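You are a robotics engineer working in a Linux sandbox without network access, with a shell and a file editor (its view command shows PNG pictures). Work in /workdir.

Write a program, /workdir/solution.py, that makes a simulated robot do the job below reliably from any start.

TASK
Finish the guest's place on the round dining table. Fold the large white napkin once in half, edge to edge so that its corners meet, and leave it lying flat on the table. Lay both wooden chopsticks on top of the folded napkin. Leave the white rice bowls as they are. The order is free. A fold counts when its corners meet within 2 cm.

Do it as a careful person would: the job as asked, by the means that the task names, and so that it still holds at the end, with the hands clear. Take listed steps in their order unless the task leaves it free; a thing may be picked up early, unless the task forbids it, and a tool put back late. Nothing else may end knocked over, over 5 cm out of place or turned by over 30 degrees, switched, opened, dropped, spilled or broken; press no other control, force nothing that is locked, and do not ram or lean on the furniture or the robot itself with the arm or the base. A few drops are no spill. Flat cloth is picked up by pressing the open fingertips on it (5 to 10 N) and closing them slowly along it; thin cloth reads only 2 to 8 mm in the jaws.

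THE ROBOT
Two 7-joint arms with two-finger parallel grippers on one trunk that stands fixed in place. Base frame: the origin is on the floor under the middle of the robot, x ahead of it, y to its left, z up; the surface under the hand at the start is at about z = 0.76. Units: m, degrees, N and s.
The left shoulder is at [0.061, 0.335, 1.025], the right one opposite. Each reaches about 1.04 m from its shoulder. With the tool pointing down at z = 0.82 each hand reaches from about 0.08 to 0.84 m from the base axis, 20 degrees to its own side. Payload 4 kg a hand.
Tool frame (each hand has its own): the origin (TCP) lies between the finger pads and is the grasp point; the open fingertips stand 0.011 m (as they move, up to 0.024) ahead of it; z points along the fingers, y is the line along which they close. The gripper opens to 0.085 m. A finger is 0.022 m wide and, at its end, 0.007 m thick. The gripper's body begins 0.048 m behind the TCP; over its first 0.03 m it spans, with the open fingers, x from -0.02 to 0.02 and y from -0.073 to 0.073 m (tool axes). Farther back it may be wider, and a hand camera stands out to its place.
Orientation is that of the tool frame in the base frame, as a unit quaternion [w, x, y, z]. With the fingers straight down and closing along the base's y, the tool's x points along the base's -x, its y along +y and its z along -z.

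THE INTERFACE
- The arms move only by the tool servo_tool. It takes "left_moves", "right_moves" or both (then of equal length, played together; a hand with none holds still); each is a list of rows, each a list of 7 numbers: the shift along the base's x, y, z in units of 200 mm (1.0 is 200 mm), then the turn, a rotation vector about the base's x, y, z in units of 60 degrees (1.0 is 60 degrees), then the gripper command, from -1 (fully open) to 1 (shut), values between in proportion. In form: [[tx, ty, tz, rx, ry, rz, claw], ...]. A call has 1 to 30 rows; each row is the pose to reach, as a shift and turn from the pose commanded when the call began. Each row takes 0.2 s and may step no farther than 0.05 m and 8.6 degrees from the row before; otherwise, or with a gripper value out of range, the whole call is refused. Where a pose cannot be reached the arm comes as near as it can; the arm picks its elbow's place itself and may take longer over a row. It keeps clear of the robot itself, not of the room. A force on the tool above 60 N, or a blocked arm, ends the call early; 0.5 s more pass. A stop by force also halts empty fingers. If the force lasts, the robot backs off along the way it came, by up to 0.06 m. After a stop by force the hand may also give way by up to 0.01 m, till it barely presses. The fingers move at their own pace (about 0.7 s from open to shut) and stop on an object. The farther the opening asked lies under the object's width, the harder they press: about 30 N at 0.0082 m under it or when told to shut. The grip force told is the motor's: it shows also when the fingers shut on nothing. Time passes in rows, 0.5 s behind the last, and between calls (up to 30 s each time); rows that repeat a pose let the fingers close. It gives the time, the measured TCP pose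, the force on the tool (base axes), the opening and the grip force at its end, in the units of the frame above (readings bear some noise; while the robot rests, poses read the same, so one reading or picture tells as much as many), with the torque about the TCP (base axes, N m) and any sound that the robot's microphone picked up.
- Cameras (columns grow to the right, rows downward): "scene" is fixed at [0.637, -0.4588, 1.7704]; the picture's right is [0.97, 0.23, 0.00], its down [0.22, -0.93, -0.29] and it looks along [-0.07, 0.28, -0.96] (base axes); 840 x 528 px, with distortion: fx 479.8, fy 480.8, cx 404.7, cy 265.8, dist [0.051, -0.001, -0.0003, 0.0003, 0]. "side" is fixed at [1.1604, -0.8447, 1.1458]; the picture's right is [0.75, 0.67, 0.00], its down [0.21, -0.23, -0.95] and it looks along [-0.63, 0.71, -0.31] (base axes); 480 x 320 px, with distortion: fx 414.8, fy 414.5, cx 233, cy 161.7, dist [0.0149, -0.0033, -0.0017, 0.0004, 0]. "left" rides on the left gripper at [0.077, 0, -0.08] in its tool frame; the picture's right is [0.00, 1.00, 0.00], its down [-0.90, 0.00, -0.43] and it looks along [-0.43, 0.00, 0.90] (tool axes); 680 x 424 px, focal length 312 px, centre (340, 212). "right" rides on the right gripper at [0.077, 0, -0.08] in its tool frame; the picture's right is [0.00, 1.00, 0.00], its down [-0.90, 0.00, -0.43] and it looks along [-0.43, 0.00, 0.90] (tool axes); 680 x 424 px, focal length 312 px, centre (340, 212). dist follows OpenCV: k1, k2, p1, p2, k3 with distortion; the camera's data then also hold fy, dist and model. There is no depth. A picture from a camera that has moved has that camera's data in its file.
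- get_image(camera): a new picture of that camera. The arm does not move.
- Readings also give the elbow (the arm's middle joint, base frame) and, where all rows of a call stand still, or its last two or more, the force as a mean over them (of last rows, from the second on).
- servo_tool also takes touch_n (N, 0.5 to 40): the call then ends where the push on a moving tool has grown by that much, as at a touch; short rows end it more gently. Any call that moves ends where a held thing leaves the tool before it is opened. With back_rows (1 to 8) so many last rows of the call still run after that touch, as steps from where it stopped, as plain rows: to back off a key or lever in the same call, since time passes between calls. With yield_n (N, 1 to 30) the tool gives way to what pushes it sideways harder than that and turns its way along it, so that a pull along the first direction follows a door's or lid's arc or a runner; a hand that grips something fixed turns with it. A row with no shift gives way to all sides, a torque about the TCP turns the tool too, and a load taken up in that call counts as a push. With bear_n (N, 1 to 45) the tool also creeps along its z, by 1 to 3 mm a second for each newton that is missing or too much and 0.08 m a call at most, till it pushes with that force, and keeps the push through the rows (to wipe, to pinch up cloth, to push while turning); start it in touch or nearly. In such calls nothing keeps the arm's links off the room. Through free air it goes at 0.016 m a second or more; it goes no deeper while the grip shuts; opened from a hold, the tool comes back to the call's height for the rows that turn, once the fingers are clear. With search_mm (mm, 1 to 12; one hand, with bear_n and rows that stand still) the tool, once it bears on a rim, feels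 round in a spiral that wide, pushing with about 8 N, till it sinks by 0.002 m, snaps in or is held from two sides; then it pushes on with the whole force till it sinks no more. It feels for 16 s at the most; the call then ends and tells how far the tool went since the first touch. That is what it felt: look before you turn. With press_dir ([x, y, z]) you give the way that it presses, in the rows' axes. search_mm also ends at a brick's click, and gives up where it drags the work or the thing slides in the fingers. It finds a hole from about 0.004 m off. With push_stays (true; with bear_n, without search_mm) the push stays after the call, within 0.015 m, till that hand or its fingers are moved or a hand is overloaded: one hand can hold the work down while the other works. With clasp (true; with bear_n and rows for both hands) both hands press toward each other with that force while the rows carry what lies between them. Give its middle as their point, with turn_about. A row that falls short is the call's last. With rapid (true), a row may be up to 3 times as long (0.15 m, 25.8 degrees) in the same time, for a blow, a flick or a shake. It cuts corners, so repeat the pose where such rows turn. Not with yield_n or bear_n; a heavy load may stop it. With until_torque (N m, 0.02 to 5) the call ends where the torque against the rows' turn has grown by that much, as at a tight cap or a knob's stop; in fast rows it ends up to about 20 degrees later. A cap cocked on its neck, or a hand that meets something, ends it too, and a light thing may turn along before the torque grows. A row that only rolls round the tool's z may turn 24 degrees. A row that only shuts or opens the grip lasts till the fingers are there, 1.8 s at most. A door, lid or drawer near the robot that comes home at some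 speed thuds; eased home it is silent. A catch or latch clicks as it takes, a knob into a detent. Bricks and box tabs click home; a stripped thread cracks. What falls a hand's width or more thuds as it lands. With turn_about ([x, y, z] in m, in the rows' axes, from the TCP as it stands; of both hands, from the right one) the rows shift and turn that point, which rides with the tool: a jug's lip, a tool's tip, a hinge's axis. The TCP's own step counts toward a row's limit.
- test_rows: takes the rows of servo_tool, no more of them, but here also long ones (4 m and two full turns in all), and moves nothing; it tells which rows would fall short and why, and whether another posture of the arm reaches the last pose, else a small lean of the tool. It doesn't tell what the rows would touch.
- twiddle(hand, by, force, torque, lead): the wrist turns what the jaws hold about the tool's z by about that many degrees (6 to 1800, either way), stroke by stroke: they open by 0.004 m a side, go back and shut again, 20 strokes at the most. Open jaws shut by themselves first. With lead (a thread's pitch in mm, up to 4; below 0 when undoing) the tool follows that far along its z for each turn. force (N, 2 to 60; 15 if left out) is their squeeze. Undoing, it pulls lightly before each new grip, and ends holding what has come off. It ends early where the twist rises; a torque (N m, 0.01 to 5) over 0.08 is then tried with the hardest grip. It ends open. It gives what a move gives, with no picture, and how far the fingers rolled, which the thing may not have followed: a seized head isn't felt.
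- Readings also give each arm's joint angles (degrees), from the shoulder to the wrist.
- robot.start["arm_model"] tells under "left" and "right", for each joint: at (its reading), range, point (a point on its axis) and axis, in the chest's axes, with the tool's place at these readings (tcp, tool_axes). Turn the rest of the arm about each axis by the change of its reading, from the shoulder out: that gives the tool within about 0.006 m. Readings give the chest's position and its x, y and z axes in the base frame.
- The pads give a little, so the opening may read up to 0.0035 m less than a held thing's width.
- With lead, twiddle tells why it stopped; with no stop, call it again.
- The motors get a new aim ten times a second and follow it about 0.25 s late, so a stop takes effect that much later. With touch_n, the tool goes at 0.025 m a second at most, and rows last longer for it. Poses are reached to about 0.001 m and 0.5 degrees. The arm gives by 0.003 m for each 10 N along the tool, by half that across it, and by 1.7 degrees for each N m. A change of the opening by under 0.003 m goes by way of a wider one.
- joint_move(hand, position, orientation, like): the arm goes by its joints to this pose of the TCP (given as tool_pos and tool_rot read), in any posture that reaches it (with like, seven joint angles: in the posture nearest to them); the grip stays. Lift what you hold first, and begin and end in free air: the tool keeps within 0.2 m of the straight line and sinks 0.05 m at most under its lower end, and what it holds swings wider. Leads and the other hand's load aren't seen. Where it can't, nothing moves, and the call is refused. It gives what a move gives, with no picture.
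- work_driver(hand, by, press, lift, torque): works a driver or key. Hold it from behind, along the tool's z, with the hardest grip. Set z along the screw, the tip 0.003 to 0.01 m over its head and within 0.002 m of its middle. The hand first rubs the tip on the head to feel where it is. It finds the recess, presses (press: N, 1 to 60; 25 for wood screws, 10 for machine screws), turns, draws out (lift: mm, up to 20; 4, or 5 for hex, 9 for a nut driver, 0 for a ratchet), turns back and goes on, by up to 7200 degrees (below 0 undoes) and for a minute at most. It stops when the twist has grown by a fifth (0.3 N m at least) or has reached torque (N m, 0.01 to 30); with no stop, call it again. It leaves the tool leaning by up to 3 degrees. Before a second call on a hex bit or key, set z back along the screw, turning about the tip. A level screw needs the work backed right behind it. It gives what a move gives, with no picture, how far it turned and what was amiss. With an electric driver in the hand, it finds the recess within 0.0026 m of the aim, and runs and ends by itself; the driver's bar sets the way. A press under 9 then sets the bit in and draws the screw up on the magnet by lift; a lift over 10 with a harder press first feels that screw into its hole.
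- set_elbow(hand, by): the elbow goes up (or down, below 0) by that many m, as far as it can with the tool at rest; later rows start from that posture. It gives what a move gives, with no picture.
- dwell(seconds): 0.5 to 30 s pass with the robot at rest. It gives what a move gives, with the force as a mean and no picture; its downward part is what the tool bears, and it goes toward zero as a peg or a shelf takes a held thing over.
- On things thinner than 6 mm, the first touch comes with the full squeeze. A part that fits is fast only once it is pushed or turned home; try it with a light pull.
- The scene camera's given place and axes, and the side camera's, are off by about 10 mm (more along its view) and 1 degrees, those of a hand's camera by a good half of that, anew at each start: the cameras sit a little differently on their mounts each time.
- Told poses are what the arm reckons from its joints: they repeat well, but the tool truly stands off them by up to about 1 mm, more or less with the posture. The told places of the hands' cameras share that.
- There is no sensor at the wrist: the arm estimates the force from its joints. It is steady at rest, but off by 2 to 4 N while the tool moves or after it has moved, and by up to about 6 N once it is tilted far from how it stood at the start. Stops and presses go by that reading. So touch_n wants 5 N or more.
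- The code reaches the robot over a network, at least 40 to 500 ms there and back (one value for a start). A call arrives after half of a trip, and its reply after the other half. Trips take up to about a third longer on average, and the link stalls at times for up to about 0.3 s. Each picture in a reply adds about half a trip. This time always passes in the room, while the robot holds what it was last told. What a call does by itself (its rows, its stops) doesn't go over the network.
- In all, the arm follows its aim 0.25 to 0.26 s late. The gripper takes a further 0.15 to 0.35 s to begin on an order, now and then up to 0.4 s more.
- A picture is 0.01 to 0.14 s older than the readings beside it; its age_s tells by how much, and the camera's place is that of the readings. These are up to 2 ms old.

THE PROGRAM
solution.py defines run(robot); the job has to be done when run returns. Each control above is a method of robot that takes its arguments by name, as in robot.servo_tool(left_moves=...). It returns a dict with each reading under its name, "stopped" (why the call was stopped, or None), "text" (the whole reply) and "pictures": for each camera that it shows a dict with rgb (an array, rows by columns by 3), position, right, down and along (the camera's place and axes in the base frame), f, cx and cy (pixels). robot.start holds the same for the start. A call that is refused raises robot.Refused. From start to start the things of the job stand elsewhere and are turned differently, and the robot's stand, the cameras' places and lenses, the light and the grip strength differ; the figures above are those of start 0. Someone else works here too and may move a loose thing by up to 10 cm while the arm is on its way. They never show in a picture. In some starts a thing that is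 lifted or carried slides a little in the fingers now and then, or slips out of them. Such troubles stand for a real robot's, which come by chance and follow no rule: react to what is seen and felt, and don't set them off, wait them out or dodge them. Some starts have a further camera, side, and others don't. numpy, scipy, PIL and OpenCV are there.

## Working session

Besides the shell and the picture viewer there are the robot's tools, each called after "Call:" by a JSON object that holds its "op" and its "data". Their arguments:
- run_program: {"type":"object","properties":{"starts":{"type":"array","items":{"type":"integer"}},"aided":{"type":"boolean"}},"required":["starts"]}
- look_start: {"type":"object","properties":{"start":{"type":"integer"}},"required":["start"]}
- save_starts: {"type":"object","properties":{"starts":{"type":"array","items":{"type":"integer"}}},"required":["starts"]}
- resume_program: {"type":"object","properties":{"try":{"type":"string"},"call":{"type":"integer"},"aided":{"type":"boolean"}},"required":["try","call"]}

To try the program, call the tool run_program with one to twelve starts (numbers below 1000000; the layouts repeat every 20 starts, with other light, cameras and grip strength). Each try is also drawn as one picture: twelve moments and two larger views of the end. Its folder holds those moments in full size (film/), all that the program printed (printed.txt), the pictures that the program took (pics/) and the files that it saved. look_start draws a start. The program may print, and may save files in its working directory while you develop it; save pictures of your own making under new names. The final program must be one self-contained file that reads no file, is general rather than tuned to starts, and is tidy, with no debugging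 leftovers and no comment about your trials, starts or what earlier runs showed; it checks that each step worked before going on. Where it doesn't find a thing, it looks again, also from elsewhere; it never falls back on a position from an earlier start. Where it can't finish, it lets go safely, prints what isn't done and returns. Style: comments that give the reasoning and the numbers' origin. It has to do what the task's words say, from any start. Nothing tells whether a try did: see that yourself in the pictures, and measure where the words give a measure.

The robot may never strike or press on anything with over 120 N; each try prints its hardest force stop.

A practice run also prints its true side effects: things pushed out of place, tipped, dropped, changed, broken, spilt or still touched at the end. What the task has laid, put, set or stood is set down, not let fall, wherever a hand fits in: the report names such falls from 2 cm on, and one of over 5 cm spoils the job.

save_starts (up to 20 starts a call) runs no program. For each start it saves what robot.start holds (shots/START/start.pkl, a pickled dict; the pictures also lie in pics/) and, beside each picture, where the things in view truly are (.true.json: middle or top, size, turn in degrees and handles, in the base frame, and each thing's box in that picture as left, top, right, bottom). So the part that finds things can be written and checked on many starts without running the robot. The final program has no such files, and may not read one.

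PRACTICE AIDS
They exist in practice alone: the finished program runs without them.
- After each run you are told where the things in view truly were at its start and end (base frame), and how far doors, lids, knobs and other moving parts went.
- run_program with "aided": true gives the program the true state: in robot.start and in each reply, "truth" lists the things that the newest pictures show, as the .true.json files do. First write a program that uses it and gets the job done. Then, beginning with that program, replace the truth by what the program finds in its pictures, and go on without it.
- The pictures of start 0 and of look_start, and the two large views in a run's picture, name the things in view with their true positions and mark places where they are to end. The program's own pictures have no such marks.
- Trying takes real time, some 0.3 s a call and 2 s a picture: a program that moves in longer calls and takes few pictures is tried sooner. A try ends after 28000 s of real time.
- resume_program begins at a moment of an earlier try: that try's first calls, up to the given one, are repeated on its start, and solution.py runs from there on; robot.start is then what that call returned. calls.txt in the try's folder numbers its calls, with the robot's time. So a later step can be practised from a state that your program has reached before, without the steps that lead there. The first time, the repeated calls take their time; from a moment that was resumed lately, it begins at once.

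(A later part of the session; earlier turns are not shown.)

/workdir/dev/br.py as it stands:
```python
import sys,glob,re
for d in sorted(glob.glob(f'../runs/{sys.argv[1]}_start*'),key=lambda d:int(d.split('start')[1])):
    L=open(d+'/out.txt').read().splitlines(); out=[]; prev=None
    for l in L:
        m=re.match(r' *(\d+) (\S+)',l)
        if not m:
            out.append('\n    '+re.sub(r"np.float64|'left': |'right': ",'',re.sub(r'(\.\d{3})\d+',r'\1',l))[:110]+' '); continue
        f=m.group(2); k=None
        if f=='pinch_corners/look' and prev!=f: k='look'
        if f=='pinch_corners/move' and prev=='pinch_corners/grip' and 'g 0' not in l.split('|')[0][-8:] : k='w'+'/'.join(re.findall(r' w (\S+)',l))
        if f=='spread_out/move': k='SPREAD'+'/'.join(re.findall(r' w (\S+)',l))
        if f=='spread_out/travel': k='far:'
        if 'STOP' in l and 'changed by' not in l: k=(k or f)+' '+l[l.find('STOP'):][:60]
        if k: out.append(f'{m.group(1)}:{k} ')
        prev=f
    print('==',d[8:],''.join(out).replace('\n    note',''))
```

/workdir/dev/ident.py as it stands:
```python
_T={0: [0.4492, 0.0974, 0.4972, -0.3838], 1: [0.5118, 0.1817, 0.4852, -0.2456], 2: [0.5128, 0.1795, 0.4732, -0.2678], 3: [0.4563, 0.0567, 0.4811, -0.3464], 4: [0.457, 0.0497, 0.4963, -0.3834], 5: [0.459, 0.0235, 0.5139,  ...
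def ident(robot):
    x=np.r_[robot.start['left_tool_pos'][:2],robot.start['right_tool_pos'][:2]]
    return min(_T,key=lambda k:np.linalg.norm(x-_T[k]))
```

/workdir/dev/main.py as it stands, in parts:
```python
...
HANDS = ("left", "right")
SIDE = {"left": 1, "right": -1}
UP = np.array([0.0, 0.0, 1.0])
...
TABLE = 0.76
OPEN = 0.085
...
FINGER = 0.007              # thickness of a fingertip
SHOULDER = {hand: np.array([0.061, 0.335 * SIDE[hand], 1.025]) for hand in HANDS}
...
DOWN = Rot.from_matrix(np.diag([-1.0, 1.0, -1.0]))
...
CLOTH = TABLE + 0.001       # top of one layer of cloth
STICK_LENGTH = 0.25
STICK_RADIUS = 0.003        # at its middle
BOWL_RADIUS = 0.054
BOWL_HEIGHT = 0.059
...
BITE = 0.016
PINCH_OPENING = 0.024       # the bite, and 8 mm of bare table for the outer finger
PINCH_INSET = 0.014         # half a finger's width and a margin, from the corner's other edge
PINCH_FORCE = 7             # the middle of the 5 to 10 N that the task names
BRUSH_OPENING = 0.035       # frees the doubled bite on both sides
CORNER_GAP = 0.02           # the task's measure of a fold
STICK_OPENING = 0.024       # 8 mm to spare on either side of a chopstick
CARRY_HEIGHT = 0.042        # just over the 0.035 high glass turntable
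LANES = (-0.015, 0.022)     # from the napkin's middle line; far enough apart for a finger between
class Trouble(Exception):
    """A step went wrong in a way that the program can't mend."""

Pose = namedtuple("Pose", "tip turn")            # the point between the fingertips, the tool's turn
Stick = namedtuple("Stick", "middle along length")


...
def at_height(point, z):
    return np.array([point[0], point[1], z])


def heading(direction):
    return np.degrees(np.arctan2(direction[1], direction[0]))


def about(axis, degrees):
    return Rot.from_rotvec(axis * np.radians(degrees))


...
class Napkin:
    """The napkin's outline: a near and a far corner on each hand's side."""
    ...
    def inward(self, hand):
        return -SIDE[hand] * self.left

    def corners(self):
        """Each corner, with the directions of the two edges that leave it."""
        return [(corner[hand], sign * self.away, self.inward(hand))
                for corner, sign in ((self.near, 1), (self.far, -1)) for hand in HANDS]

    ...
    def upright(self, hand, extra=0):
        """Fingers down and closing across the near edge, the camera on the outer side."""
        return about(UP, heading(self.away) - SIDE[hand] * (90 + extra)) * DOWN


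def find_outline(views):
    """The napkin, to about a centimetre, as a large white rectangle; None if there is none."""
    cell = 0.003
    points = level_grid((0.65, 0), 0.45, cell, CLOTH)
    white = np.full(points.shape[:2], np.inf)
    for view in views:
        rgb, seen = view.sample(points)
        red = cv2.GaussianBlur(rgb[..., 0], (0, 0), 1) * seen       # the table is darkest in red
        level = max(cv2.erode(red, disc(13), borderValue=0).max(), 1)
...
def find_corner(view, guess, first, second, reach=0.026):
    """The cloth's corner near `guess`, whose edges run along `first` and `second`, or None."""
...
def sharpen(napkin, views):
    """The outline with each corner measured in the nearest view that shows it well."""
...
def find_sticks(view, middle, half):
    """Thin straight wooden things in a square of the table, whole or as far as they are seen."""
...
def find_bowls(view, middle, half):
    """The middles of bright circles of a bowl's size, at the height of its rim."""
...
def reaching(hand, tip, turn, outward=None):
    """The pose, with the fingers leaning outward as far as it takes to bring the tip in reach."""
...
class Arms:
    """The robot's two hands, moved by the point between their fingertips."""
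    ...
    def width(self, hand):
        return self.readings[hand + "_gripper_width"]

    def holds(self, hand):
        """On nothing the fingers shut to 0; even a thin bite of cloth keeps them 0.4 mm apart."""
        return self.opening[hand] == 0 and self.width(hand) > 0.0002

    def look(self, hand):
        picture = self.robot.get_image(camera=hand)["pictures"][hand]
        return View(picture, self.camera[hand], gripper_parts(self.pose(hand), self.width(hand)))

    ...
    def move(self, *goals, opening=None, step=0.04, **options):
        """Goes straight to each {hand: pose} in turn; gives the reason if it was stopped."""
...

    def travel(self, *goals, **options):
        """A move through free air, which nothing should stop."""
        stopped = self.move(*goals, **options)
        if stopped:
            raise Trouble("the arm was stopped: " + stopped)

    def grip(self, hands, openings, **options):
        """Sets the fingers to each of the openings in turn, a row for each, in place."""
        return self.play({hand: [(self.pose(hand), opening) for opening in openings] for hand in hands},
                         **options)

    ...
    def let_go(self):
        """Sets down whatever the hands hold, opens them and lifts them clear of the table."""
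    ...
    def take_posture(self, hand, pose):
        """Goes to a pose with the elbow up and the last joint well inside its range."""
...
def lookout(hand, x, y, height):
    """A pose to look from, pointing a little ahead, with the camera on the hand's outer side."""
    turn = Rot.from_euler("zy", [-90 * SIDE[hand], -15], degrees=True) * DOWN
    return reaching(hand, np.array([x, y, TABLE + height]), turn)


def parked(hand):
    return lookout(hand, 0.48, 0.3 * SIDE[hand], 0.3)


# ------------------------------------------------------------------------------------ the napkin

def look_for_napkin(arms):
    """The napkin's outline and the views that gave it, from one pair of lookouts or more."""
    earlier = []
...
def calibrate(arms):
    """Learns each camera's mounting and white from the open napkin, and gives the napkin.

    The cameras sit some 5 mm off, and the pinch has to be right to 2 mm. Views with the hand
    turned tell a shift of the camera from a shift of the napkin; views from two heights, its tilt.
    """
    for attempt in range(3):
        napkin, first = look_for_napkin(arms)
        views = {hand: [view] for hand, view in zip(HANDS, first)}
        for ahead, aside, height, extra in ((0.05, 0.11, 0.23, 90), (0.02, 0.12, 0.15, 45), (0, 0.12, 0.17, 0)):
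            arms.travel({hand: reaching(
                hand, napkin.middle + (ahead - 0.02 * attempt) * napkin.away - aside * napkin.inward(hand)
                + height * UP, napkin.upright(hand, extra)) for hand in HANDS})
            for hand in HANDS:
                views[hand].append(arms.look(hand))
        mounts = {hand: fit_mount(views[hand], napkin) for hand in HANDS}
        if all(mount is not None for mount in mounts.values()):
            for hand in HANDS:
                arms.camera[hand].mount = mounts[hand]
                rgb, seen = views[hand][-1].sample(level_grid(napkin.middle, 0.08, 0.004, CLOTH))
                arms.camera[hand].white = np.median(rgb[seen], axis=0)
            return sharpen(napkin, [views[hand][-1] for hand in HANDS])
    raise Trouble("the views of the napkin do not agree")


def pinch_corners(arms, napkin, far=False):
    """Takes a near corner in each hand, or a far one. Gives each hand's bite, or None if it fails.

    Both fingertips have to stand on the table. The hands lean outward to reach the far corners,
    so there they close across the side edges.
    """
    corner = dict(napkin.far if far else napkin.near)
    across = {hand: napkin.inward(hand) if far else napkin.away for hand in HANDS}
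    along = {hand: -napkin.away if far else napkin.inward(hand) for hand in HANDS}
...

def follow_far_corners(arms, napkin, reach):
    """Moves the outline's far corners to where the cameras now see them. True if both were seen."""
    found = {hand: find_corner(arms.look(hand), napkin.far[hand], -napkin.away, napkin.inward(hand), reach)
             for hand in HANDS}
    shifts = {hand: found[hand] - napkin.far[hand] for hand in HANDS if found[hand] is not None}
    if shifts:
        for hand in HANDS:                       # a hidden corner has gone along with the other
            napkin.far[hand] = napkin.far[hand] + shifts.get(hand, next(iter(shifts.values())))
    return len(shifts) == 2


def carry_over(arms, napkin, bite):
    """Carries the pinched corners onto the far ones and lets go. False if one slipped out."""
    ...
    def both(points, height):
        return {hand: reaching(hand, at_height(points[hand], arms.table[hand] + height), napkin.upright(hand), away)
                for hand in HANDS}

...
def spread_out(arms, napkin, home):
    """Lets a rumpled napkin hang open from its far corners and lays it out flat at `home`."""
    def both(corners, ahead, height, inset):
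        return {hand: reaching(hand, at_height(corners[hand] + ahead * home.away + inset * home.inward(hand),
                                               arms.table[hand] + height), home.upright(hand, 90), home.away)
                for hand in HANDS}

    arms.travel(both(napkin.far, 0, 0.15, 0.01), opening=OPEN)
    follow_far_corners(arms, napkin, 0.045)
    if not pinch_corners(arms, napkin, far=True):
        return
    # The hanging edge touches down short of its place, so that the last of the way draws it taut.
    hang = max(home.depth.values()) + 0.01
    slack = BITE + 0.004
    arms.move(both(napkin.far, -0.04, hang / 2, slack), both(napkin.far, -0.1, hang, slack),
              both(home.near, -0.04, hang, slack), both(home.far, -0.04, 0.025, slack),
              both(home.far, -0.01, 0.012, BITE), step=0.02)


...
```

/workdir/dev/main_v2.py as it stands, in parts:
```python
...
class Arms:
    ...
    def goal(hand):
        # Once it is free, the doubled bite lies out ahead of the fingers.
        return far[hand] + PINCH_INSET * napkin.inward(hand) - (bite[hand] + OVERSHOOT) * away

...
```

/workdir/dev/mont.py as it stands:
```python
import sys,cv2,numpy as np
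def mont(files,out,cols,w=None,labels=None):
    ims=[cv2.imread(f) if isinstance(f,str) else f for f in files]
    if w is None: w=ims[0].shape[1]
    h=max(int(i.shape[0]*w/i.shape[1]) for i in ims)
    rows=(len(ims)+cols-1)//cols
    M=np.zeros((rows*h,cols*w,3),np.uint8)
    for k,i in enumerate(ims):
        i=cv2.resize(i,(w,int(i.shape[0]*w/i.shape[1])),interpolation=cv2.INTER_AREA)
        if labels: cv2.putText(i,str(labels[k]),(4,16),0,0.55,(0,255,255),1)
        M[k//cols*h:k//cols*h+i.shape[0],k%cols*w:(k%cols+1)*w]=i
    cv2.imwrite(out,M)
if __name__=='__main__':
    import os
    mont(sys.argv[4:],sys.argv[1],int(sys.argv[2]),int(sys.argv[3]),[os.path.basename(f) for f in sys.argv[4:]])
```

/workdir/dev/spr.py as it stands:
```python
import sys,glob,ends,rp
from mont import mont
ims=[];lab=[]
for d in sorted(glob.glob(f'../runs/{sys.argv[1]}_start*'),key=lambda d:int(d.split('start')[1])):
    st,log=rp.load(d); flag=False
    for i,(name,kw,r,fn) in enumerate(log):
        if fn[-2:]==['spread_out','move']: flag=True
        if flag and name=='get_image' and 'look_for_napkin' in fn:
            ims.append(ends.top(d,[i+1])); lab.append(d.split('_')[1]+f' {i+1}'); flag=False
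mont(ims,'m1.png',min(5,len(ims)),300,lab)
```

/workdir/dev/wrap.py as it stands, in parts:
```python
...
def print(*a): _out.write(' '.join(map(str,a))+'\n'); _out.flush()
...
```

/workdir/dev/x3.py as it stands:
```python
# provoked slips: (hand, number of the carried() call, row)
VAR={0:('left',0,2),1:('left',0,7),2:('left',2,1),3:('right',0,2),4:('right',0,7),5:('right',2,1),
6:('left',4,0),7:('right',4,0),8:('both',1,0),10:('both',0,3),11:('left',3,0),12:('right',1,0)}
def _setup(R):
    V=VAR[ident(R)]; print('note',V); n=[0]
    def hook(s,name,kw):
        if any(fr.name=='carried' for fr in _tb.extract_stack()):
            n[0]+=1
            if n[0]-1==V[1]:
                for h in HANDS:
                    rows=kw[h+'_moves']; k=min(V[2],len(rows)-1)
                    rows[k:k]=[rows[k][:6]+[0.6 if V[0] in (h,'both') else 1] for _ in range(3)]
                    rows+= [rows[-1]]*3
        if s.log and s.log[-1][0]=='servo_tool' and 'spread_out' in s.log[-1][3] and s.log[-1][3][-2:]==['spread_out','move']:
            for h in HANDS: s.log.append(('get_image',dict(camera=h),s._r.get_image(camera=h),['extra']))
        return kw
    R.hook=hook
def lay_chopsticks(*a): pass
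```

View /workdir/dev/m1.png

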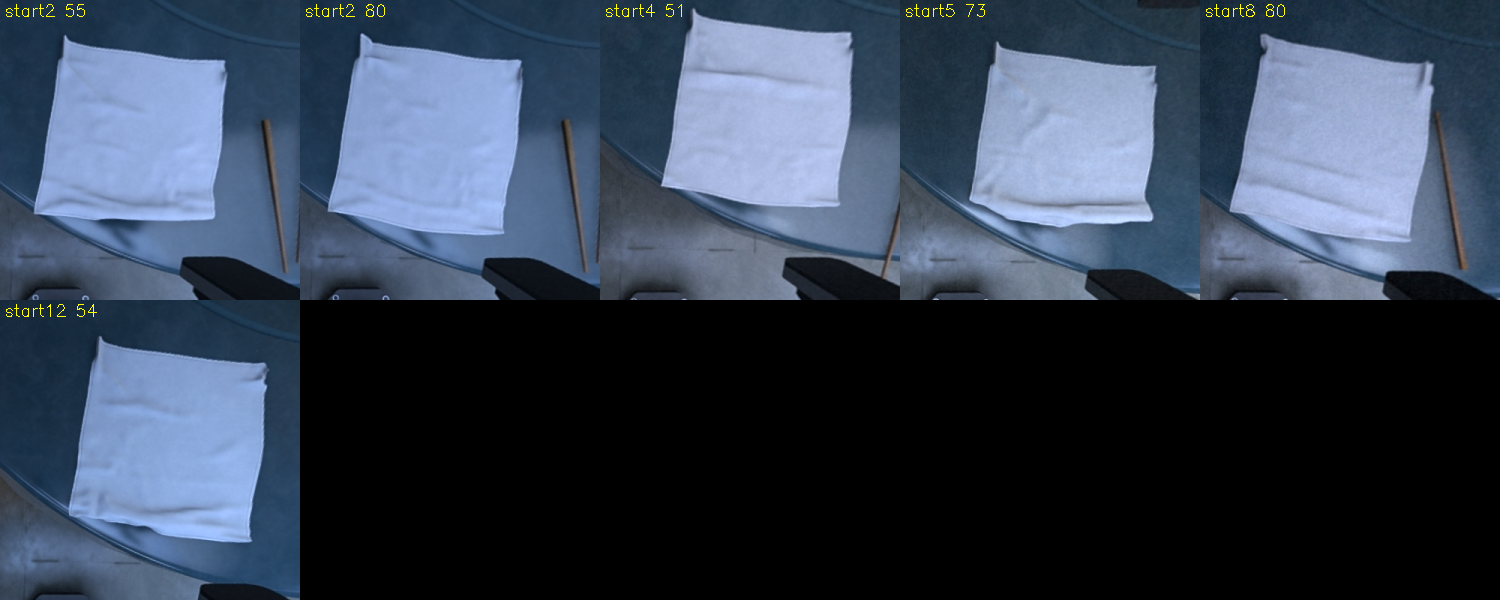

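```bash
cd /workdir/dev; cp main.py main_v3.py; python3 - <<'E'
s=open('main.py').read()

# ---- Arms: travel goes on after a harmless stop
s=s.replace('''        """A move through free air, which nothing should stop."""
        stopped = self.move(*goals, **options)
        if stopped:
''','''        """A move through free air. Only cloth that drops off a finger is no reason to give up."""
        stopped = self.move(goal, **options)
        if stopped and "left the tool" in stopped:
            stopped = self.move(goal, **options)
        if stopped:
''').replace("def travel(self, *goals, **options)","def travel(self, goal, **options)")

s=s.replace('''    """Learns each camera's mounting and white from the open napkin, and gives the napkin.
''','''    """Learns each camera's mounting and white from the open napkin. Gives it and two close views.
''').replace('''            return sharpen(napkin, [views[hand][-1] for hand in HANDS])
''','''            close = [views[hand][-1] for hand in HANDS]
            return sharpen(napkin, close), close
''')

s=s.replace('''    def corners(self):
''','''    def covers(self, points, margin):
        """Which of the points lie over the cloth, or within `margin` of it."""
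        offset = points - self.middle
        return ((abs(offset @ self.away) < min(self.depth.values()) / 2 + margin)
                & (abs(offset @ self.left) < self.width / 2 + margin))

    def corners(self):
''')

s=s.replace('''Pose = namedtuple("Pose", "tip turn")            # the point between the fingertips, the tool's turn
Stick = namedtuple("Stick", "middle along length")
''','''Pose = namedtuple("Pose", "tip turn")            # the point between the fingertips, the tool's turn
''')
s=s.replace('''def find_outline(views):''','''class Stick(namedtuple("Stick", "middle along length")):
    """A chopstick, or the part of one that a picture shows."""

    def points(self):
        return self.middle + np.outer(np.linspace(-0.5, 0.5, 21), self.along) * self.length

    def distance_to(self, points):
        offset = (points - self.middle) * [1, 1, 0]
        along = np.clip(offset @ self.along, -self.length / 2, self.length / 2)
        return np.linalg.norm(offset - along[..., None] * self.along, axis=-1)

    def facing(self, direction):
        return self._replace(along=self.along if self.along @ direction > 0 else -self.along)

    def is_whole(self):
        return self.length > 0.88 * STICK_LENGTH

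    def lies_on(self, napkin):
        """Whole and lengthwise on the folded napkin, with no end more than 1 cm beyond it."""
        return (self.is_whole() and napkin.covers(self.points(), 0.01).all()
                and abs(self.along @ napkin.away) < 0.2)

    def grip_turn(self):
        """Fingers down and closing across the stick."""
        return about(UP, heading(self.along)) * DOWN


def find_outline(views):''')

a=s.index('def pinch_corners'); b=s.index('def follow_far_corners')
s=s[:a]+'''class Pinch:
    """How a hand takes a near corner of the napkin, or a far one.

    Both fingertips have to stand on the table. The hand leans outward to reach a far corner, so
    there it closes across the side edge; at a near corner it closes across the near edge.
    """

    def __init__(self, arms, napkin, hand, far):
        self.arms, self.hand, self.away = arms, hand, napkin.away
        self.corner = (napkin.far if far else napkin.near)[hand]
        self.across = napkin.inward(hand) if far else napkin.away
        self.along = -napkin.away if far else napkin.inward(hand)
        self.turn = napkin.upright(hand, 90 if far else 0)
        self.bite = BITE

    def pose(self, height, across=0, along=0):
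        tip = (self.corner + (self.bite - PINCH_OPENING / 2 + across) * self.across
               + (PINCH_INSET + along) * self.along)
        return reaching(self.hand, at_height(tip, self.arms.table[self.hand] + height), self.turn, self.away)

    def sight(self):
        """Measures the corner anew. False if the hand's camera doesn't show it."""
        corner = find_corner(self.arms.look(self.hand), self.corner, self.across, self.along)
        if corner is not None:
            self.corner = corner
        return corner is not None


def poses(pinches, *place):
    return {pinch.hand: pinch.pose(*place) for pinch in pinches}


def sight_corners(arms, pinches):
    """Measures the corners from close by; from elsewhere, where glare hides an edge."""
    for place in ((0.06, 0, 0), (0.08, 0, -0.04), (0.1, -0.04, 0.04), (0.12, 0.05, 0)):
        arms.travel(poses(pinches, *place), opening=0.05)
        pinches = [pinch for pinch in pinches if not pinch.sight()]
        if not pinches:
            return True
    return False


def pinch_corners(arms, napkin, far=False):
    """Takes a near corner in each hand, or a far one. Gives each hand's bite, or None if it fails."""
    pinches = empty = [Pinch(arms, napkin, hand, far) for hand in HANDS]
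    # Closing draws the cloth along; hands that would pull against each other first make slack.
    slack = PINCH_OPENING / 2 if far else 0
    for _ in range(4):
        if not sight_corners(arms, empty):
            return None
        hands = [pinch.hand for pinch in empty]
        arms.travel(poses(empty, 0.02), opening=PINCH_OPENING)
        arms.move(poses(empty, 0.005), touch_n=8)
        arms.grip(hands, [PINCH_OPENING] * 5, bear_n=PINCH_FORCE)
        if slack:
            arms.move(poses(empty, CLOTH - TABLE, slack), step=0.004, bear_n=PINCH_FORCE)
        # Cloth that shifts between the closing fingers can end the call early.
        for _ in range(3):
            closing = np.linspace(max(map(arms.width, hands)), 0, 6)[1:]
            if not arms.grip(hands, [*closing, 0, 0, 0], bear_n=PINCH_FORCE):
                break
        if not far:
            arms.table.update({hand: arms.pose(hand).tip[2] - (CLOTH - TABLE) for hand in hands})
        arms.move(poses(empty, 0.012, slack), step=0.01)
        empty = [pinch for pinch in pinches if not arms.holds(pinch.hand)]
        if not empty:
            return {pinch.hand: pinch.bite for pinch in pinches}
        arms.grip([pinch.hand for pinch in empty], [BRUSH_OPENING] * 2)
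        for pinch in empty:
            pinch.bite += 0.0015
    return None


'''+s[b:]

a=s.index('    # The hanging edge touches down short')
s=s[:a]+'''    hang = max(home.depth.values()) + 0.04
    slack = BITE + 0.004
    arms.move(both(napkin.far, -0.04, hang / 2, slack), both(napkin.far, -0.1, hang, slack),
              both(home.near, -0.08, hang, slack), step=0.02)
    # The lower edge trails as it touches down, short of its place, and is then drawn taut.
    arms.move(both(home.near, -0.02, hang - 0.06, slack), both(home.far, -0.05, 0.04, slack),
              both(home.far, -0.008, 0.012, BITE), step=0.02)


def lies_open(napkin, home):
    """Of full depth, and no nearer than at first, for then it might hang over the table's edge."""
    return all(napkin.depth[hand] > home.depth[hand] - 0.015
               and (napkin.near[hand] - home.near[hand]) @ home.away > -0.01 for hand in HANDS)


def corner_gap(napkin, home):
    """Whichever layer juts out, it adds half of the gap to the depth, and all of it to the width."""
    return max(*(2 * napkin.depth[hand] - home.depth[hand] for hand in HANDS), napkin.width - home.width)


def fold_napkin(arms, home, views):
    """Folds the napkin, anew if need be. Gives the fold's outline and the views that show it."""
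    napkin = Napkin(dict(home.near), dict(home.far))
    for _ in range(8):
        folded = False
        strays = [stick for view in views for stick in find_sticks(view, napkin.middle, 0.25)
                  if napkin.covers(stick.points(), 0).any()]
        if strays:
            set_aside(arms, max(strays, key=lambda stick: stick.length), napkin)
        elif lies_open(napkin, home):
            bite = pinch_corners(arms, napkin)
            folded = bite and carry_over(arms, napkin, bite)
            if bite and not folded:
                arms.let_go()
                spread_out(arms, napkin, home)
        else:
            spread_out(arms, napkin, home)
        arms.let_go()
        napkin, views = look_for_napkin(arms)
        print("gap", folded, corner_gap(napkin, home), napkin.depth, home.depth)
        # The outline alone would not show a rumpled top layer, so the corners must have been held.
        if folded and corner_gap(napkin, home) < CORNER_GAP:
            return napkin, views
    raise Trouble("the napkin's corners could not be brought together")


# -------------------------------------------------------------------------------- the chopsticks

Study = namedtuple("Study", "hand stick others bowls")


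def sight_sticks(arms, napkin, views):
    """Yields what looks like a chopstick: on and by the napkin first, then farther afield."""
    def nearest_first(sticks):
        return sorted(sticks, key=lambda stick: (not stick.lies_on(napkin), stick.distance_to(napkin.middle)))

    yield from nearest_first(stick for view in views for stick in find_sticks(view, napkin.middle, 0.25))
    for hand, x, y in (("right", 0.56, -0.36), ("right", 0.56, -0.56), ("right", 0.66, -0.26),
                       ("right", 0.45, -0.45), ("left", 0.56, 0.36), ("left", 0.6, 0.56)):
        arms.travel(alone(hand, lookout(hand, x, y, 0.33)), opening=OPEN)
        yield from nearest_first(find_sticks(arms.look(hand), (0.65, y), 0.36))


def study_stick(arms, stick, napkin):
    """Looks at a sighting from above, with the hand on its side. None if it is no chopstick."""
    hand = "left" if stick.middle[1] > napkin.middle[1] + 0.05 else "right"
    stick = stick.facing([-1, -SIDE[hand], 0])           # the half turn that the last joint allows
    for height, aside in ((0.24, 0), (0.24, 0.03), (0.28, -0.04)):
        # The camera looks forward along the stick, so it stands back to see both ends.
        tip = stick.middle - 0.05 * stick.along + aside * np.cross(UP, stick.along)
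        arms.travel(alone(hand, reaching(hand, at_height(tip, TABLE + height), stick.grip_turn())), opening=OPEN)
        view = arms.look(hand)
        sticks = sorted(find_sticks(view, stick.middle, 0.3), key=lambda each: each.distance_to(stick.points()).mean())
        if not sticks or sticks[0].distance_to(stick.middle) > 0.12:
            break
        stick = sticks[0].facing(stick.along)
        if stick.is_whole():
            return Study(hand, stick, sticks[1:], find_bowls(view, stick.middle, 0.3))
    return None


def choose_grip(study):
    """How far from its middle to take the stick, so that the gripper has room and hardly leans."""
    hand, stick, others, bowls = study
    across = np.cross(UP, stick.along)

    def merit(offset):
        place = stick.middle + offset * stick.along

        def outline(half_along, half_across):
            return np.array([place + a * half_along * stick.along + b * half_across * across
                             for a in (-1, 0, 1) for b in np.linspace(-1, 1, 9)])

        # The fingers' ends must miss other sticks. At the height of a bowl's rim the gripper
        # measures 0.04 by 0.095 m. More room than 12 mm is not worth an uneven hold.
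        room = [other.distance_to(outline(0.011, STICK_OPENING / 2 + FINGER)).min() - STICK_RADIUS
                for other in others]
        room += [np.linalg.norm((outline(0.02, 0.048) - bowl)[:, :2], axis=1).min() - BOWL_RADIUS for bowl in bowls]
        lean = (reaching(hand, place, stick.grip_turn()).turn * stick.grip_turn().inv()).magnitude()
        return min(room + [0.012]) - 0.05 * abs(offset) - 0.02 * lean

    return max(np.linspace(-0.09, 0.09, 19), key=merit)


def pick_stick(arms, hand, stick, offset):
    """Takes the stick at `offset` from its middle. False if that failed."""
    def over(height):
        return {hand: reaching(hand, at_height(stick.middle + offset * stick.along, arms.table[hand] + height),
                               stick.grip_turn())}

    # A last look from just over the bowls' height, for the stick may have been moved meanwhile.
    arms.travel(over(BOWL_HEIGHT + 0.015))
    if not any(seen.length > 0.4 * STICK_LENGTH and stick.distance_to(seen.points()).max() < 0.006
               for seen in find_sticks(arms.look(hand), stick.middle, 0.2)):
        return False
    arms.grip([hand], [STICK_OPENING])
    if arms.move(over(0.012), touch_n=8):                # the gripper has met something
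        return False
    arms.move(over(-0.004), touch_n=5)
    tip, turn = arms.pose(hand)
    if tip[2] > arms.table[hand] + 0.0045:               # a finger stands on another stick
        return False
    arms.travel({hand: Pose(tip + 0.002 * UP, turn)})    # so that the fingers don't scrape
    arms.grip([hand], [0, 0])
    return arms.width(hand) > STICK_RADIUS


def lay_stick(arms, study, offset, goal):
    """Carries the held stick low over the table and sets it down as `goal`, unless it slips out."""
    hand, stick, _, bowls = study
    tip, turn = arms.pose(hand)
    swung = goal.grip_turn() * stick.grip_turn().inv() * turn
    target = goal.middle + offset * goal.along
    way = np.outer(np.linspace(0, 1, 40), target - tip)
    in_the_way = any(stick.distance_to(bowl - way).min() < BOWL_RADIUS + 0.008 for bowl in bowls)
    height = BOWL_HEIGHT + 0.02 if in_the_way else CARRY_HEIGHT

    def over(height, lying, turn):
        # Any lean is about the stick's own axis, so that it stays level.
        outward = np.cross(UP, lying.along)
        outward *= np.sign(outward @ (target - SHOULDER[hand]))
        return {hand: reaching(hand, at_height(target, arms.table[hand] + height), turn, outward)}

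    # It is turned only once it has arrived, where its ends sweep over nothing but the napkin.
    if arms.move({hand: Pose(at_height(tip, arms.table[hand] + height), turn)},
                 over(height, stick, turn), over(height, goal, swung), step=0.025) or not arms.holds(hand):
        return
    # The stick lies 2 mm under the fingertips and the cloth is 3 mm high; leaning lowers a finger.
    lean = abs(arms.pose(hand).turn.apply(UP) @ np.cross(UP, goal.along))
    arms.move(over(0.005 + (0.008 + FINGER) * lean, goal, swung), touch_n=5)
    arms.grip([hand], [0.016] * 2)


def move_stick(arms, study, goal):
    """One attempt to lay the studied stick down as `goal`; the next look tells how it went."""
    offset = choose_grip(study)
    print("move", study, offset)
    if pick_stick(arms, study.hand, study.stick, offset):
        lay_stick(arms, study, offset, goal)
    arms.let_go()


def set_aside(arms, sighting, napkin):
    """Shifts a chopstick that lies on the unfolded napkin until it is 4 cm beside it."""
    study = study_stick(arms, sighting, napkin)
    if study:
        stick, outward = study.stick, -napkin.inward(study.hand)
        shift = napkin.width / 2 + 0.04 - ((stick.points() - napkin.middle) @ outward).min()
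        move_stick(arms, study, stick._replace(middle=stick.middle + shift * outward))


def next_stick(arms, napkin, views):
    """The chopsticks that lie on the napkin, and the study of one that doesn't (None if none is seen)."""
    laid = []
    for sighting in sight_sticks(arms, napkin, views):
        if any(other.distance_to(sighting.points()).max() < 0.012 for other in laid):
            continue
        if sighting.lies_on(napkin):
            laid.append(sighting)
        elif study := study_stick(arms, sighting, napkin):
            if not study.stick.lies_on(napkin):
                return laid, study
            if all(other.distance_to(study.stick.points()).max() > 0.012 for other in laid):
                laid.append(study.stick)
        if len(laid) == 2:
            break
    return laid, None


def lay_chopsticks(arms, napkin, views):
    """Lays chopsticks along the folded napkin until two are seen on it. Gives its last outline."""
    for _ in range(10):
        laid, study = next_stick(arms, napkin, views)
        print("laid", laid)
        if len(laid) == 2:
            return napkin
        if study is None:
            raise Trouble("a chopstick was not found")
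        lanes = [Stick(napkin.middle + lane * napkin.away, napkin.inward(study.hand), STICK_LENGTH) for lane in LANES]
        move_stick(arms, study, max(lanes, key=lambda lane: min(
            (other.distance_to(lane.points()).min() for other in laid), default=0)))
        napkin, views = look_for_napkin(arms)
    raise Trouble("a chopstick could not be brought onto the napkin")


def run(robot):
    arms = Arms(robot)
    undone = ["folding the napkin", "laying both chopsticks on it"]
    try:
        for hand in HANDS:
            arms.take_posture(hand, parked(hand))
        home, views = calibrate(arms)
        napkin, views = fold_napkin(arms, home, views)
        undone = undone[1:]
        napkin = lay_chopsticks(arms, napkin, views)
        if corner_gap(napkin, home) >= CORNER_GAP:
            undone = ["keeping the napkin's corners together"]
            raise Trouble("the fold has shifted under the chopsticks")
        print("Done: the napkin is folded and both chopsticks lie on it.")
    except (Trouble, robot.Refused) as trouble:
        print(f"Not done: {' and '.join(undone)} ({trouble}).")
        try:
            arms.let_go()
        except (Trouble, robot.Refused) as trouble:
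            print(f"The hands are not clear of the table ({trouble}).")
'''
s=s.replace('''    return lookout(hand, 0.48, 0.3 * SIDE[hand], 0.3)
''','''    return lookout(hand, 0.48, 0.3 * SIDE[hand], 0.3)


def alone(hand, pose):
    """A goal for one hand, with the other out of its way."""
    return {each: pose if each == hand else parked(each) for each in HANDS}
''')
open('main.py','w').write(s)
E
sed -i 's/^def lay_chopsticks(\*a): pass/def lay_chopsticks(arms,napkin,views): return napkin/' x3.py
sed -i "s/        if s.log and s.log\[-1\]\[0\]=='servo_tool' and 'spread_out'.*/        if False:/" x3.py
sed -i "s#f=='pinch_corners/look'#f=='sight/look'#" br.py
cat main.py wrap.py ident.py x3.py > ../solution.py; python3 -c "import main"
```

```text
(no output)
```

Call:
{"op": "run_program", "data": {"starts": [0,1,2,3,4,5,6,7,8,10,11,12], "aided": true}}

```text
start 0: the program ran to its end; ended at 193 s after 110 calls; force stops 0; side effects: none; picture: runs/015_start0/film.png
truly, at the start (base frame, m): napkin middle [0.695, -0.024, 0.76], its own corners [[0.858, 0.09, 0.761], [0.581, 0.131, 0.763], [0.536, -0.138, 0.761], [0.815, -0.18, 0.761]], 96% lying open; dining table top [0.72, -0.1, 0.76], turned 180.0 degrees; chopstick middle [0.538, -0.482, 0.763], turned 104.0 degrees; chopstick middle [0.704, -0.211, 0.763], turned 8.0 degrees; rice bowl middle [0.64, -0.56, 0.789], turned 180.0 degrees
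truly, at the end (base frame, m): napkin middle [0.705, -0.04, 0.763], its own corners [[0.801, 0.086, 0.761], [0.798, 0.083, 0.768], [0.759, -0.177, 0.766], [0.748, -0.183, 0.761]], 50% lying open; dining table top [0.72, -0.1, 0.76], turned 180.0 degrees; chopstick middle [0.538, -0.482, 0.763], turned 104.0 degrees; chopstick middle [0.706, -0.196, 0.763], turned 4.0 degrees

start 1: the program ran to its end; ended at 275 s after 143 calls; force stops 0; side effects: none; picture: runs/015_start1/film.png
truly, at the start (base frame, m): napkin middle [0.645, 0.026, 0.76], its own corners [[0.808, 0.14, 0.761], [0.531, 0.181, 0.763], [0.486, -0.088, 0.761], [0.765, -0.13, 0.761]], 96% lying open; dining table top [0.67, -0.05, 0.76], turned 180.0 degrees; chopstick middle [0.654, -0.211, 0.763], turned -2.0 degrees; chopstick middle [0.603, -0.285, 0.763], turned 171.0 degrees; rice bowl middle [0.59, -0.401, 0.789], turned 180.0 degrees
truly, at the end (base frame, m): napkin middle [0.67, 0.03, 0.763], its own corners [[0.758, 0.161, 0.761], [0.751, 0.165, 0.765], [0.735, -0.101, 0.769], [0.693, -0.091, 0.761]], 50% lying open; dining table top [0.67, -0.05, 0.76], turned 180.0 degrees; chopstick middle [0.654, -0.211, 0.763], turned -2.0 degrees; chopstick middle [0.603, -0.285, 0.763], turned 171.0 degrees; rice bowl middle [0.59, -0.401, 0.789], turned 180.0 degrees
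truly, parts that move: glass turntable turns from 0 (shut) to 360 (open) degrees: 0 at the start, 0 to 0 on the way, 0 at the end

start 2: the program ran to its end; ended at 165 s after 83 calls; force stops 0; side effects: none; picture: runs/015_start2/film.png
truly, at the start (base frame, m): napkin middle [0.645, 0.026, 0.76], its own corners [[0.808, 0.14, 0.761], [0.531, 0.181, 0.763], [0.486, -0.088, 0.761], [0.765, -0.13, 0.761]], 96% lying open; dining table top [0.67, -0.05, 0.76], turned 180.0 degrees; chopstick middle [0.574, -0.255, 0.763], turned 176.0 degrees; chopstick middle [0.557, -0.208, 0.763], turned -171.0 degrees; rice bowl middle [0.743, -0.43, 0.789], turned 180.0 degrees
truly, at the end (base frame, m): napkin middle [0.659, 0.019, 0.762], its own corners [[0.753, 0.149, 0.761], [0.745, 0.147, 0.766], [0.713, -0.121, 0.769], [0.71, -0.124, 0.761]], 50% lying open; dining table top [0.67, -0.05, 0.76], turned 180.0 degrees; chopstick middle [0.574, -0.255, 0.763], turned 176.0 degrees; chopstick middle [0.557, -0.208, 0.763], turned -171.0 degrees

start 3: the program ran to its end; ended at 134 s after 77 calls; force stops 0; side effects: none; picture: runs/015_start3/film.png
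truly, at the start (base frame, m): napkin middle [0.645, -0.024, 0.76], its own corners [[0.808, 0.09, 0.761], [0.531, 0.131, 0.763], [0.486, -0.138, 0.761], [0.765, -0.18, 0.761]], 96% lying open; dining table top [0.67, -0.1, 0.76], turned 180.0 degrees; chopstick middle [0.509, -0.355, 0.763], turned 174.0 degrees; chopstick middle [0.587, -0.303, 0.763], turned -178.0 degrees; rice bowl middle [0.59, -0.641, 0.789], turned 180.0 degrees
truly, at the end (base frame, m): napkin middle [0.625, 0.001, 0.763], its own corners [[0.757, 0.121, 0.763], [0.61, 0.12, 0.771], [0.467, -0.076, 0.761], [0.732, -0.149, 0.761]], 75% lying open; dining table top [0.67, -0.1, 0.76], turned 180.0 degrees; chopstick middle [0.509, -0.355, 0.763], turned 174.0 degrees; chopstick middle [0.587, -0.303, 0.763], turned -178.0 degrees

start 4: the program ran to its end; ended at 157 s after 85 calls; force stops 0; side effects: none; picture: runs/015_start4/film.png
truly, at the start (base frame, m): napkin middle [0.695, -0.024, 0.76], its own corners [[0.858, 0.09, 0.761], [0.581, 0.131, 0.763], [0.536, -0.138, 0.761], [0.815, -0.18, 0.761]], 96% lying open; dining table top [0.72, -0.1, 0.76], turned 180.0 degrees; chopstick middle [0.55, -0.254, 0.763], turned 165.0 degrees; chopstick middle [0.665, -0.382, 0.763], turned -7.0 degrees; rice bowl middle [0.606, -0.48, 0.789], turned 180.0 degrees
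truly, at the end (base frame, m): napkin middle [0.709, -0.028, 0.762], its own corners [[0.798, 0.103, 0.761], [0.794, 0.103, 0.762], [0.765, -0.17, 0.771], [0.76, -0.171, 0.761]], 51% lying open; dining table top [0.72, -0.1, 0.76], turned 180.0 degrees; chopstick middle [0.55, -0.254, 0.763], turned 165.0 degrees; chopstick middle [0.665, -0.382, 0.763], turned -7.0 degrees

start 5: the program ran to its end; ended at 224 s after 150 calls; force stops 0; side effects: none; picture: runs/015_start5/film.png
truly, at the start (base frame, m): napkin middle [0.645, -0.024, 0.76], its own corners [[0.808, 0.09, 0.761], [0.531, 0.131, 0.763], [0.486, -0.138, 0.761], [0.765, -0.18, 0.761]], 96% lying open; dining table top [0.67, -0.1, 0.76], turned -180.0 degrees; chopstick middle [0.534, -0.44, 0.763], turned 175.0 degrees; chopstick middle [0.679, -0.285, 0.763], turned 10.0 degrees; rice bowl middle [0.59, -0.539, 0.789], turned -180.0 degrees
truly, at the end (base frame, m): napkin middle [0.653, -0.024, 0.761], its own corners [[0.812, 0.092, 0.77], [0.544, 0.136, 0.774], [0.498, -0.142, 0.761], [0.772, -0.176, 0.761]], 98% lying open; dining table top [0.67, -0.1, 0.76], turned -180.0 degrees; chopstick middle [0.534, -0.44, 0.763], turned 175.0 degrees; chopstick middle [0.679, -0.285, 0.763], turned 10.0 degrees

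start 6: the program ran to its end; ended at 198 s after 105 calls; force stops 0; side effects: none; picture: runs/015_start6/film.png
truly, at the start (base frame, m): napkin middle [0.695, 0.026, 0.76], its own corners [[0.858, 0.14, 0.761], [0.581, 0.181, 0.763], [0.536, -0.088, 0.761], [0.815, -0.13, 0.761]], 96% lying open; dining table top [0.72, -0.05, 0.76], turned 180.0 degrees; chopstick middle [0.573, -0.229, 0.763], turned 9.0 degrees; chopstick middle [0.725, -0.306, 0.763], turned -166.0 degrees; rice bowl middle [0.64, -0.576, 0.789], turned 180.0 degrees
truly, at the end (base frame, m): napkin middle [0.705, 0.025, 0.762], its own corners [[0.798, 0.155, 0.761], [0.795, 0.153, 0.764], [0.758, -0.117, 0.769], [0.756, -0.119, 0.761]], 50% lying open; dining table top [0.72, -0.05, 0.76], turned 180.0 degrees; chopstick middle [0.573, -0.229, 0.763], turned 9.0 degrees; chopstick middle [0.725, -0.306, 0.763], turned -166.0 degrees

start 7: the program ran to its end; ended at 160 s after 96 calls; force stops 0; side effects: none; picture: runs/015_start7/film.png
truly, at the start (base frame, m): napkin middle [0.645, 0.026, 0.76], its own corners [[0.808, 0.14, 0.761], [0.531, 0.181, 0.763], [0.486, -0.088, 0.761], [0.765, -0.13, 0.761]], 96% lying open; dining table top [0.67, -0.05, 0.76], turned -180.0 degrees; chopstick middle [0.727, -0.266, 0.763], turned 72.0 degrees; chopstick middle [0.629, -0.285, 0.763], turned -76.0 degrees; rice bowl middle [0.59, -0.496, 0.789], turned -180.0 degrees
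truly, at the end (base frame, m): napkin middle [0.669, 0.027, 0.762], its own corners [[0.757, 0.162, 0.761], [0.77, 0.151, 0.762], [0.719, -0.123, 0.767], [0.707, -0.117, 0.761]], 53% lying open; dining table top [0.67, -0.05, 0.76], turned -180.0 degrees; chopstick middle [0.727, -0.266, 0.763], turned 72.0 degrees; chopstick middle [0.629, -0.285, 0.763], turned -76.0 degrees

start 8: the program ran to its end; ended at 244 s after 183 calls; force stops 0; side effects: none; picture: runs/015_start8/film.png
truly, at the start (base frame, m): napkin middle [0.645, 0.026, 0.76], its own corners [[0.808, 0.14, 0.761], [0.531, 0.181, 0.763], [0.486, -0.088, 0.761], [0.765, -0.13, 0.761]], 96% lying open; dining table top [0.67, -0.05, 0.76], turned 180.0 degrees; chopstick middle [0.744, -0.425, 0.763], turned 71.0 degrees; chopstick middle [0.573, -0.167, 0.763], turned 11.0 degrees; rice bowl middle [0.59, -0.63, 0.789], turned 180.0 degrees
truly, at the end (base frame, m): napkin middle [0.669, 0.028, 0.762], its own corners [[0.765, 0.152, 0.761], [0.769, 0.152, 0.766], [0.717, -0.12, 0.767], [0.695, -0.111, 0.76]], 53% lying open; dining table top [0.67, -0.05, 0.76], turned 180.0 degrees; chopstick middle [0.744, -0.425, 0.763], turned 71.0 degrees; chopstick middle [0.573, -0.167, 0.763], turned 11.0 degrees

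start 10: the program ran to its end; ended at 139 s after 82 calls; force stops 0; side effects: none; picture: runs/015_start10/film.png
truly, at the start (base frame, m): napkin middle [0.645, 0.026, 0.76], its own corners [[0.808, 0.14, 0.761], [0.531, 0.181, 0.763], [0.486, -0.088, 0.761], [0.765, -0.13, 0.761]], 96% lying open; dining table top [0.67, -0.05, 0.76], turned 180.0 degrees; chopstick middle [0.478, -0.285, 0.763], turned 83.0 degrees; chopstick middle [0.661, -0.298, 0.763], turned 10.0 degrees; rice bowl middle [0.59, -0.587, 0.789], turned 180.0 degrees
truly, at the end (base frame, m): napkin middle [0.662, 0.024, 0.762], its own corners [[0.755, 0.154, 0.761], [0.752, 0.154, 0.762], [0.715, -0.119, 0.77], [0.703, -0.113, 0.76]], 51% lying open; dining table top [0.67, -0.05, 0.76], turned 180.0 degrees; chopstick middle [0.478, -0.285, 0.763], turned 83.0 degrees; chopstick middle [0.661, -0.298, 0.763], turned 10.0 degrees

start 11: the program ran to its end; ended at 158 s after 89 calls; force stops 0; side effects: none; picture: runs/015_start11/film.png
truly, at the start (base frame, m): napkin middle [0.645, 0.026, 0.76], its own corners [[0.808, 0.14, 0.761], [0.531, 0.181, 0.763], [0.486, -0.088, 0.761], [0.765, -0.13, 0.761]], 96% lying open; dining table top [0.67, -0.05, 0.76], turned 180.0 degrees; chopstick middle [0.532, -0.311, 0.763], turned 12.0 degrees; chopstick middle [0.651, -0.216, 0.763], turned 16.0 degrees; rice bowl middle [0.669, -0.43, 0.789], turned 180.0 degrees
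truly, at the end (base frame, m): napkin middle [0.658, 0.028, 0.762], its own corners [[0.748, 0.159, 0.761], [0.749, 0.155, 0.763], [0.712, -0.116, 0.77], [0.704, -0.114, 0.761]], 51% lying open; dining table top [0.67, -0.05, 0.76], turned 180.0 degrees; chopstick middle [0.532, -0.311, 0.763], turned 12.0 degrees; chopstick middle [0.651, -0.216, 0.763], turned 16.0 degrees; rice bowl middle [0.669, -0.43, 0.789], turned 180.0 degrees

start 12: the program ran to its end; ended at 170 s after 79 calls; force stops 0; side effects: none; picture: runs/015_start12/film.png
truly, at the start (base frame, m): napkin middle [0.645, -0.024, 0.76], its own corners [[0.808, 0.09, 0.761], [0.531, 0.131, 0.763], [0.486, -0.138, 0.761], [0.765, -0.18, 0.761]], 96% lying open; dining table top [0.67, -0.1, 0.76], turned -180.0 degrees; chopstick middle [0.612, -0.334, 0.763], turned 0.0 degrees; chopstick middle [0.597, -0.438, 0.763], turned -33.0 degrees; rice bowl middle [0.59, -0.605, 0.789], turned -180.0 degrees
truly, at the end (base frame, m): napkin middle [0.66, -0.023, 0.762], its own corners [[0.757, 0.108, 0.761], [0.757, 0.101, 0.764], [0.703, -0.172, 0.768], [0.707, -0.165, 0.761]], 51% lying open; dining table top [0.67, -0.1, 0.76], turned -180.0 degrees; chopstick middle [0.612, -0.334, 0.763], turned 0.0 degrees; chopstick middle [0.597, -0.438, 0.763], turned -33.0 degrees
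```

```bash
cd /workdir/dev; python3 br.py 015 | sed 's/{(0.2[0-9]*), (0.2[0-9]*)} \([0-9]*:\|$\)/\1/; s/Done: .*/DONE/' | cut -c1-230; python3 spr.py 015
```

```text
== 015_start0  ('left', 0, 2) 16:look 22:w1.3/1.5 32:look 35:look 37:look 39:look 43:w24.8/25.3 45:w0.0/1.5 48:look 50:look 52:look 54:look 58:w24.8 60:w0.0 63:look 65:look 67:look 73:w1.5 74:SPREAD1.5/1.5 75:SPREAD1.5/1.5 
    gap False 0.297 {(0.287), (0.280)} 84:look 90:w1.5/1.5 
    gap True 0.018 {(0.147), (0.145)} 
    DONE
== 015_start1  ('left', 0, 7) 16:look 22:w1.5/1.5 32:look 35:look 37:look 39:look 45:w0.0/1.2 48:look 50:look 52:look 54:look 60:w1.5 61:SPREAD1.5/1.2 62:SPREAD1.5/1.2 
    gap False 0.285 {(0.284), (0.255)} 74:look 77:look 80:look 83:look 
    gap False 0.286 {(0.284), (0.254)} 92:look 95:look 98:look 101:look 
    gap False 0.284 {(0.283), (0.272)} 107:look 110:look 112:look 114:look 119:w1.5/1.5 
    gap True 0.015 {(0.149), (0.148)} 
    DONE
== 015_start2  ('left', 2, 1) 16:look 21:pinch_corners/grip STOP stopped in row 3 (left hand): the held thing left the t 22:pinch_corners/grip STOP stopped in row 3 (left hand): the held thing left the t 24:w1.8/1.8 38:look 44:pin
    gap False 0.279 {(0.281), (0.279)} 57:look 63:w1.8/1.8 
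    gap True 0.014 {(0.148), (0.142)} 
    DONE
== 015_start3  ('right', 0, 2) 16:look 21:pinch_corners/grip STOP stopped in row 4 (left hand): the held thing left the t 22:pinch_corners/grip STOP stopped in row 3 (left hand): the held thing left the t 24:w1.6/1.6 34:look 37:lo
    Not done: folding the napkin and laying both chopsticks on it (the napkin was not found). 
== 015_start4  ('right', 0, 7) 16:look 22:w1.4/2.2 32:look 37:w25.2/24.8 39:w1.4/0.0 42:look 48:w2.2 49:SPREAD1.4/2.2 50:SPREAD1.4/2.2 
    gap False 0.284 {(0.279), (0.283)} 59:look 65:w1.4/2.2 
    gap True 0.009 {(0.145), (0.145)} 
    DONE
== 015_start5  ('right', 2, 1) 16:look 22:w1.2/1.6 36:look 39:look 41:look 43:look 47:w24.8/25.2 49:w1.6/1.2 50:SPREAD1.6/1.2 51:SPREAD1.6/1.2 
    gap False 0.285 {(0.283), (0.282)} 60:look 63:look 65:look 67:look 
    gap None 0.284 {(0.283), (0.281)} 73:look 76:look 78:look 80:look 
    gap None 0.285 {(0.283), (0.281)} 86:look 89:look 91:look 93:look 
    gap None 0.285 {(0.283), (0.281)} 99:look 102:look 104:look 106:look 
    gap None 0.285 {(0.283), (0.282)} 112:look 115:look 117:look 119:look 
    gap None 0.286 {(0.284), (0.282)} 125:look 128:look 130:look 132:look 
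    gap None 0.285 {(0.283), (0.281)} 138:look 141:look 143:look 145:look 
    gap None 0.285 {(0.283), (0.282)} 
    Not done: folding the napkin and laying both chopsticks on it (the napkin's corners could not be brought toget 
== 015_start6  ('left', 4, 0) 16:look 22:w1.4/1.7 40:look 43:look 46:look 49:look 53:w24.8/24.8 55:w1.7/0.0 58:look 60:look 62:look 66:w24.8 68:w1.7 69:SPREAD1.7/1.7 70:SPREAD1.7/1.7 
    gap False 0.284 {(0.283), (0.283)} 79:look 85:w1.7/1.7 
    gap True 0.012 {(0.145), (0.143)} 
    DONE
== 015_start7  ('right', 4, 0) 16:look 22:w1.2/1.6 40:look 43:look 46:look 49:look 55:w1.6/1.6 56:SPREAD1.6/1.6 57:SPREAD1.6/1.6 
    gap False 0.284 {(0.282), (0.283)} 66:look 72:w2.1/1.6 
    gap True 0.014 {(0.147), (0.148)} 
    DONE
== 015_start8  ('both', 1, 0) 16:look 22:w1.6/1.6 34:look 39:w25.2/25.2 40:pinch_corners/grip STOP stopped in row 3 (right hand): the held thing left the  41:pinch_corners/grip STOP stopped in row 3 (left hand): the held thing lef
    gap False 0.287 {(0.278), (0.284)} 54:look 57:look 59:look 61:look 
    gap None 0.287 {(0.277), (0.284)} 67:look 70:look 72:look 74:look 
    gap None 0.286 {(0.277), (0.284)} 80:look 83:look 85:look 90:w1.6/1.6 
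    gap True 0.020 {(0.147), (0.151)} 115:look 118:look 121:look 124:look 
    gap False 0.019 {(0.147), (0.150)} 133:look 136:look 139:look 142:look 
    gap False 0.020 {(0.146), (0.151)} 151:look 154:look 157:look 160:look 
    gap False 0.021 {(0.147), (0.151)} 169:look 172:look 175:look 178:look 
    gap False 0.020 {(0.146), (0.151)} 
    Not done: folding the napkin and laying both chopsticks on it (the napkin's corners could not be brought toget 
== 015_start10  ('both', 0, 3) 16:look 22:w1.6/1.6 31:look 34:look 36:look 38:look 42:w24.4/24.8 43:pinch_corners/grip STOP stopped in row 2 (right hand): the held thing left the  45:w1.6/1.6 46:SPREAD1.6/1.6 47:SPREAD1.6/1.6 
    gap False 0.282 {(0.282), (0.282)} 56:look 62:w1.6/1.6 
    gap True 0.008 {(0.146), (0.145)} 
    DONE
== 015_start11  ('left', 3, 0) 16:look 22:w1.7/1.7 37:look 40:look 42:look 44:look 50:w1.7/1.7 51:SPREAD1.7/1.7 52:SPREAD1.7/1.7 
    gap False 0.286 {(0.276), (0.284)} 61:look 67:w2.1/1.7 
    gap True 0.007 {(0.141), (0.145)} 
    DONE
== 015_start12  ('right', 1, 0) 16:look 22:w1.6/1.6 35:look 40:w25.2/25.5 42:w2.1/1.3 43:SPREAD2.1/1.3 44:SPREAD2.1/1.3 
    gap False 0.282 {(0.281), (0.281)} 53:look 59:w1.6/1.6 
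    gap True 0.012 {(0.144), (0.142)} 
    DONE
```

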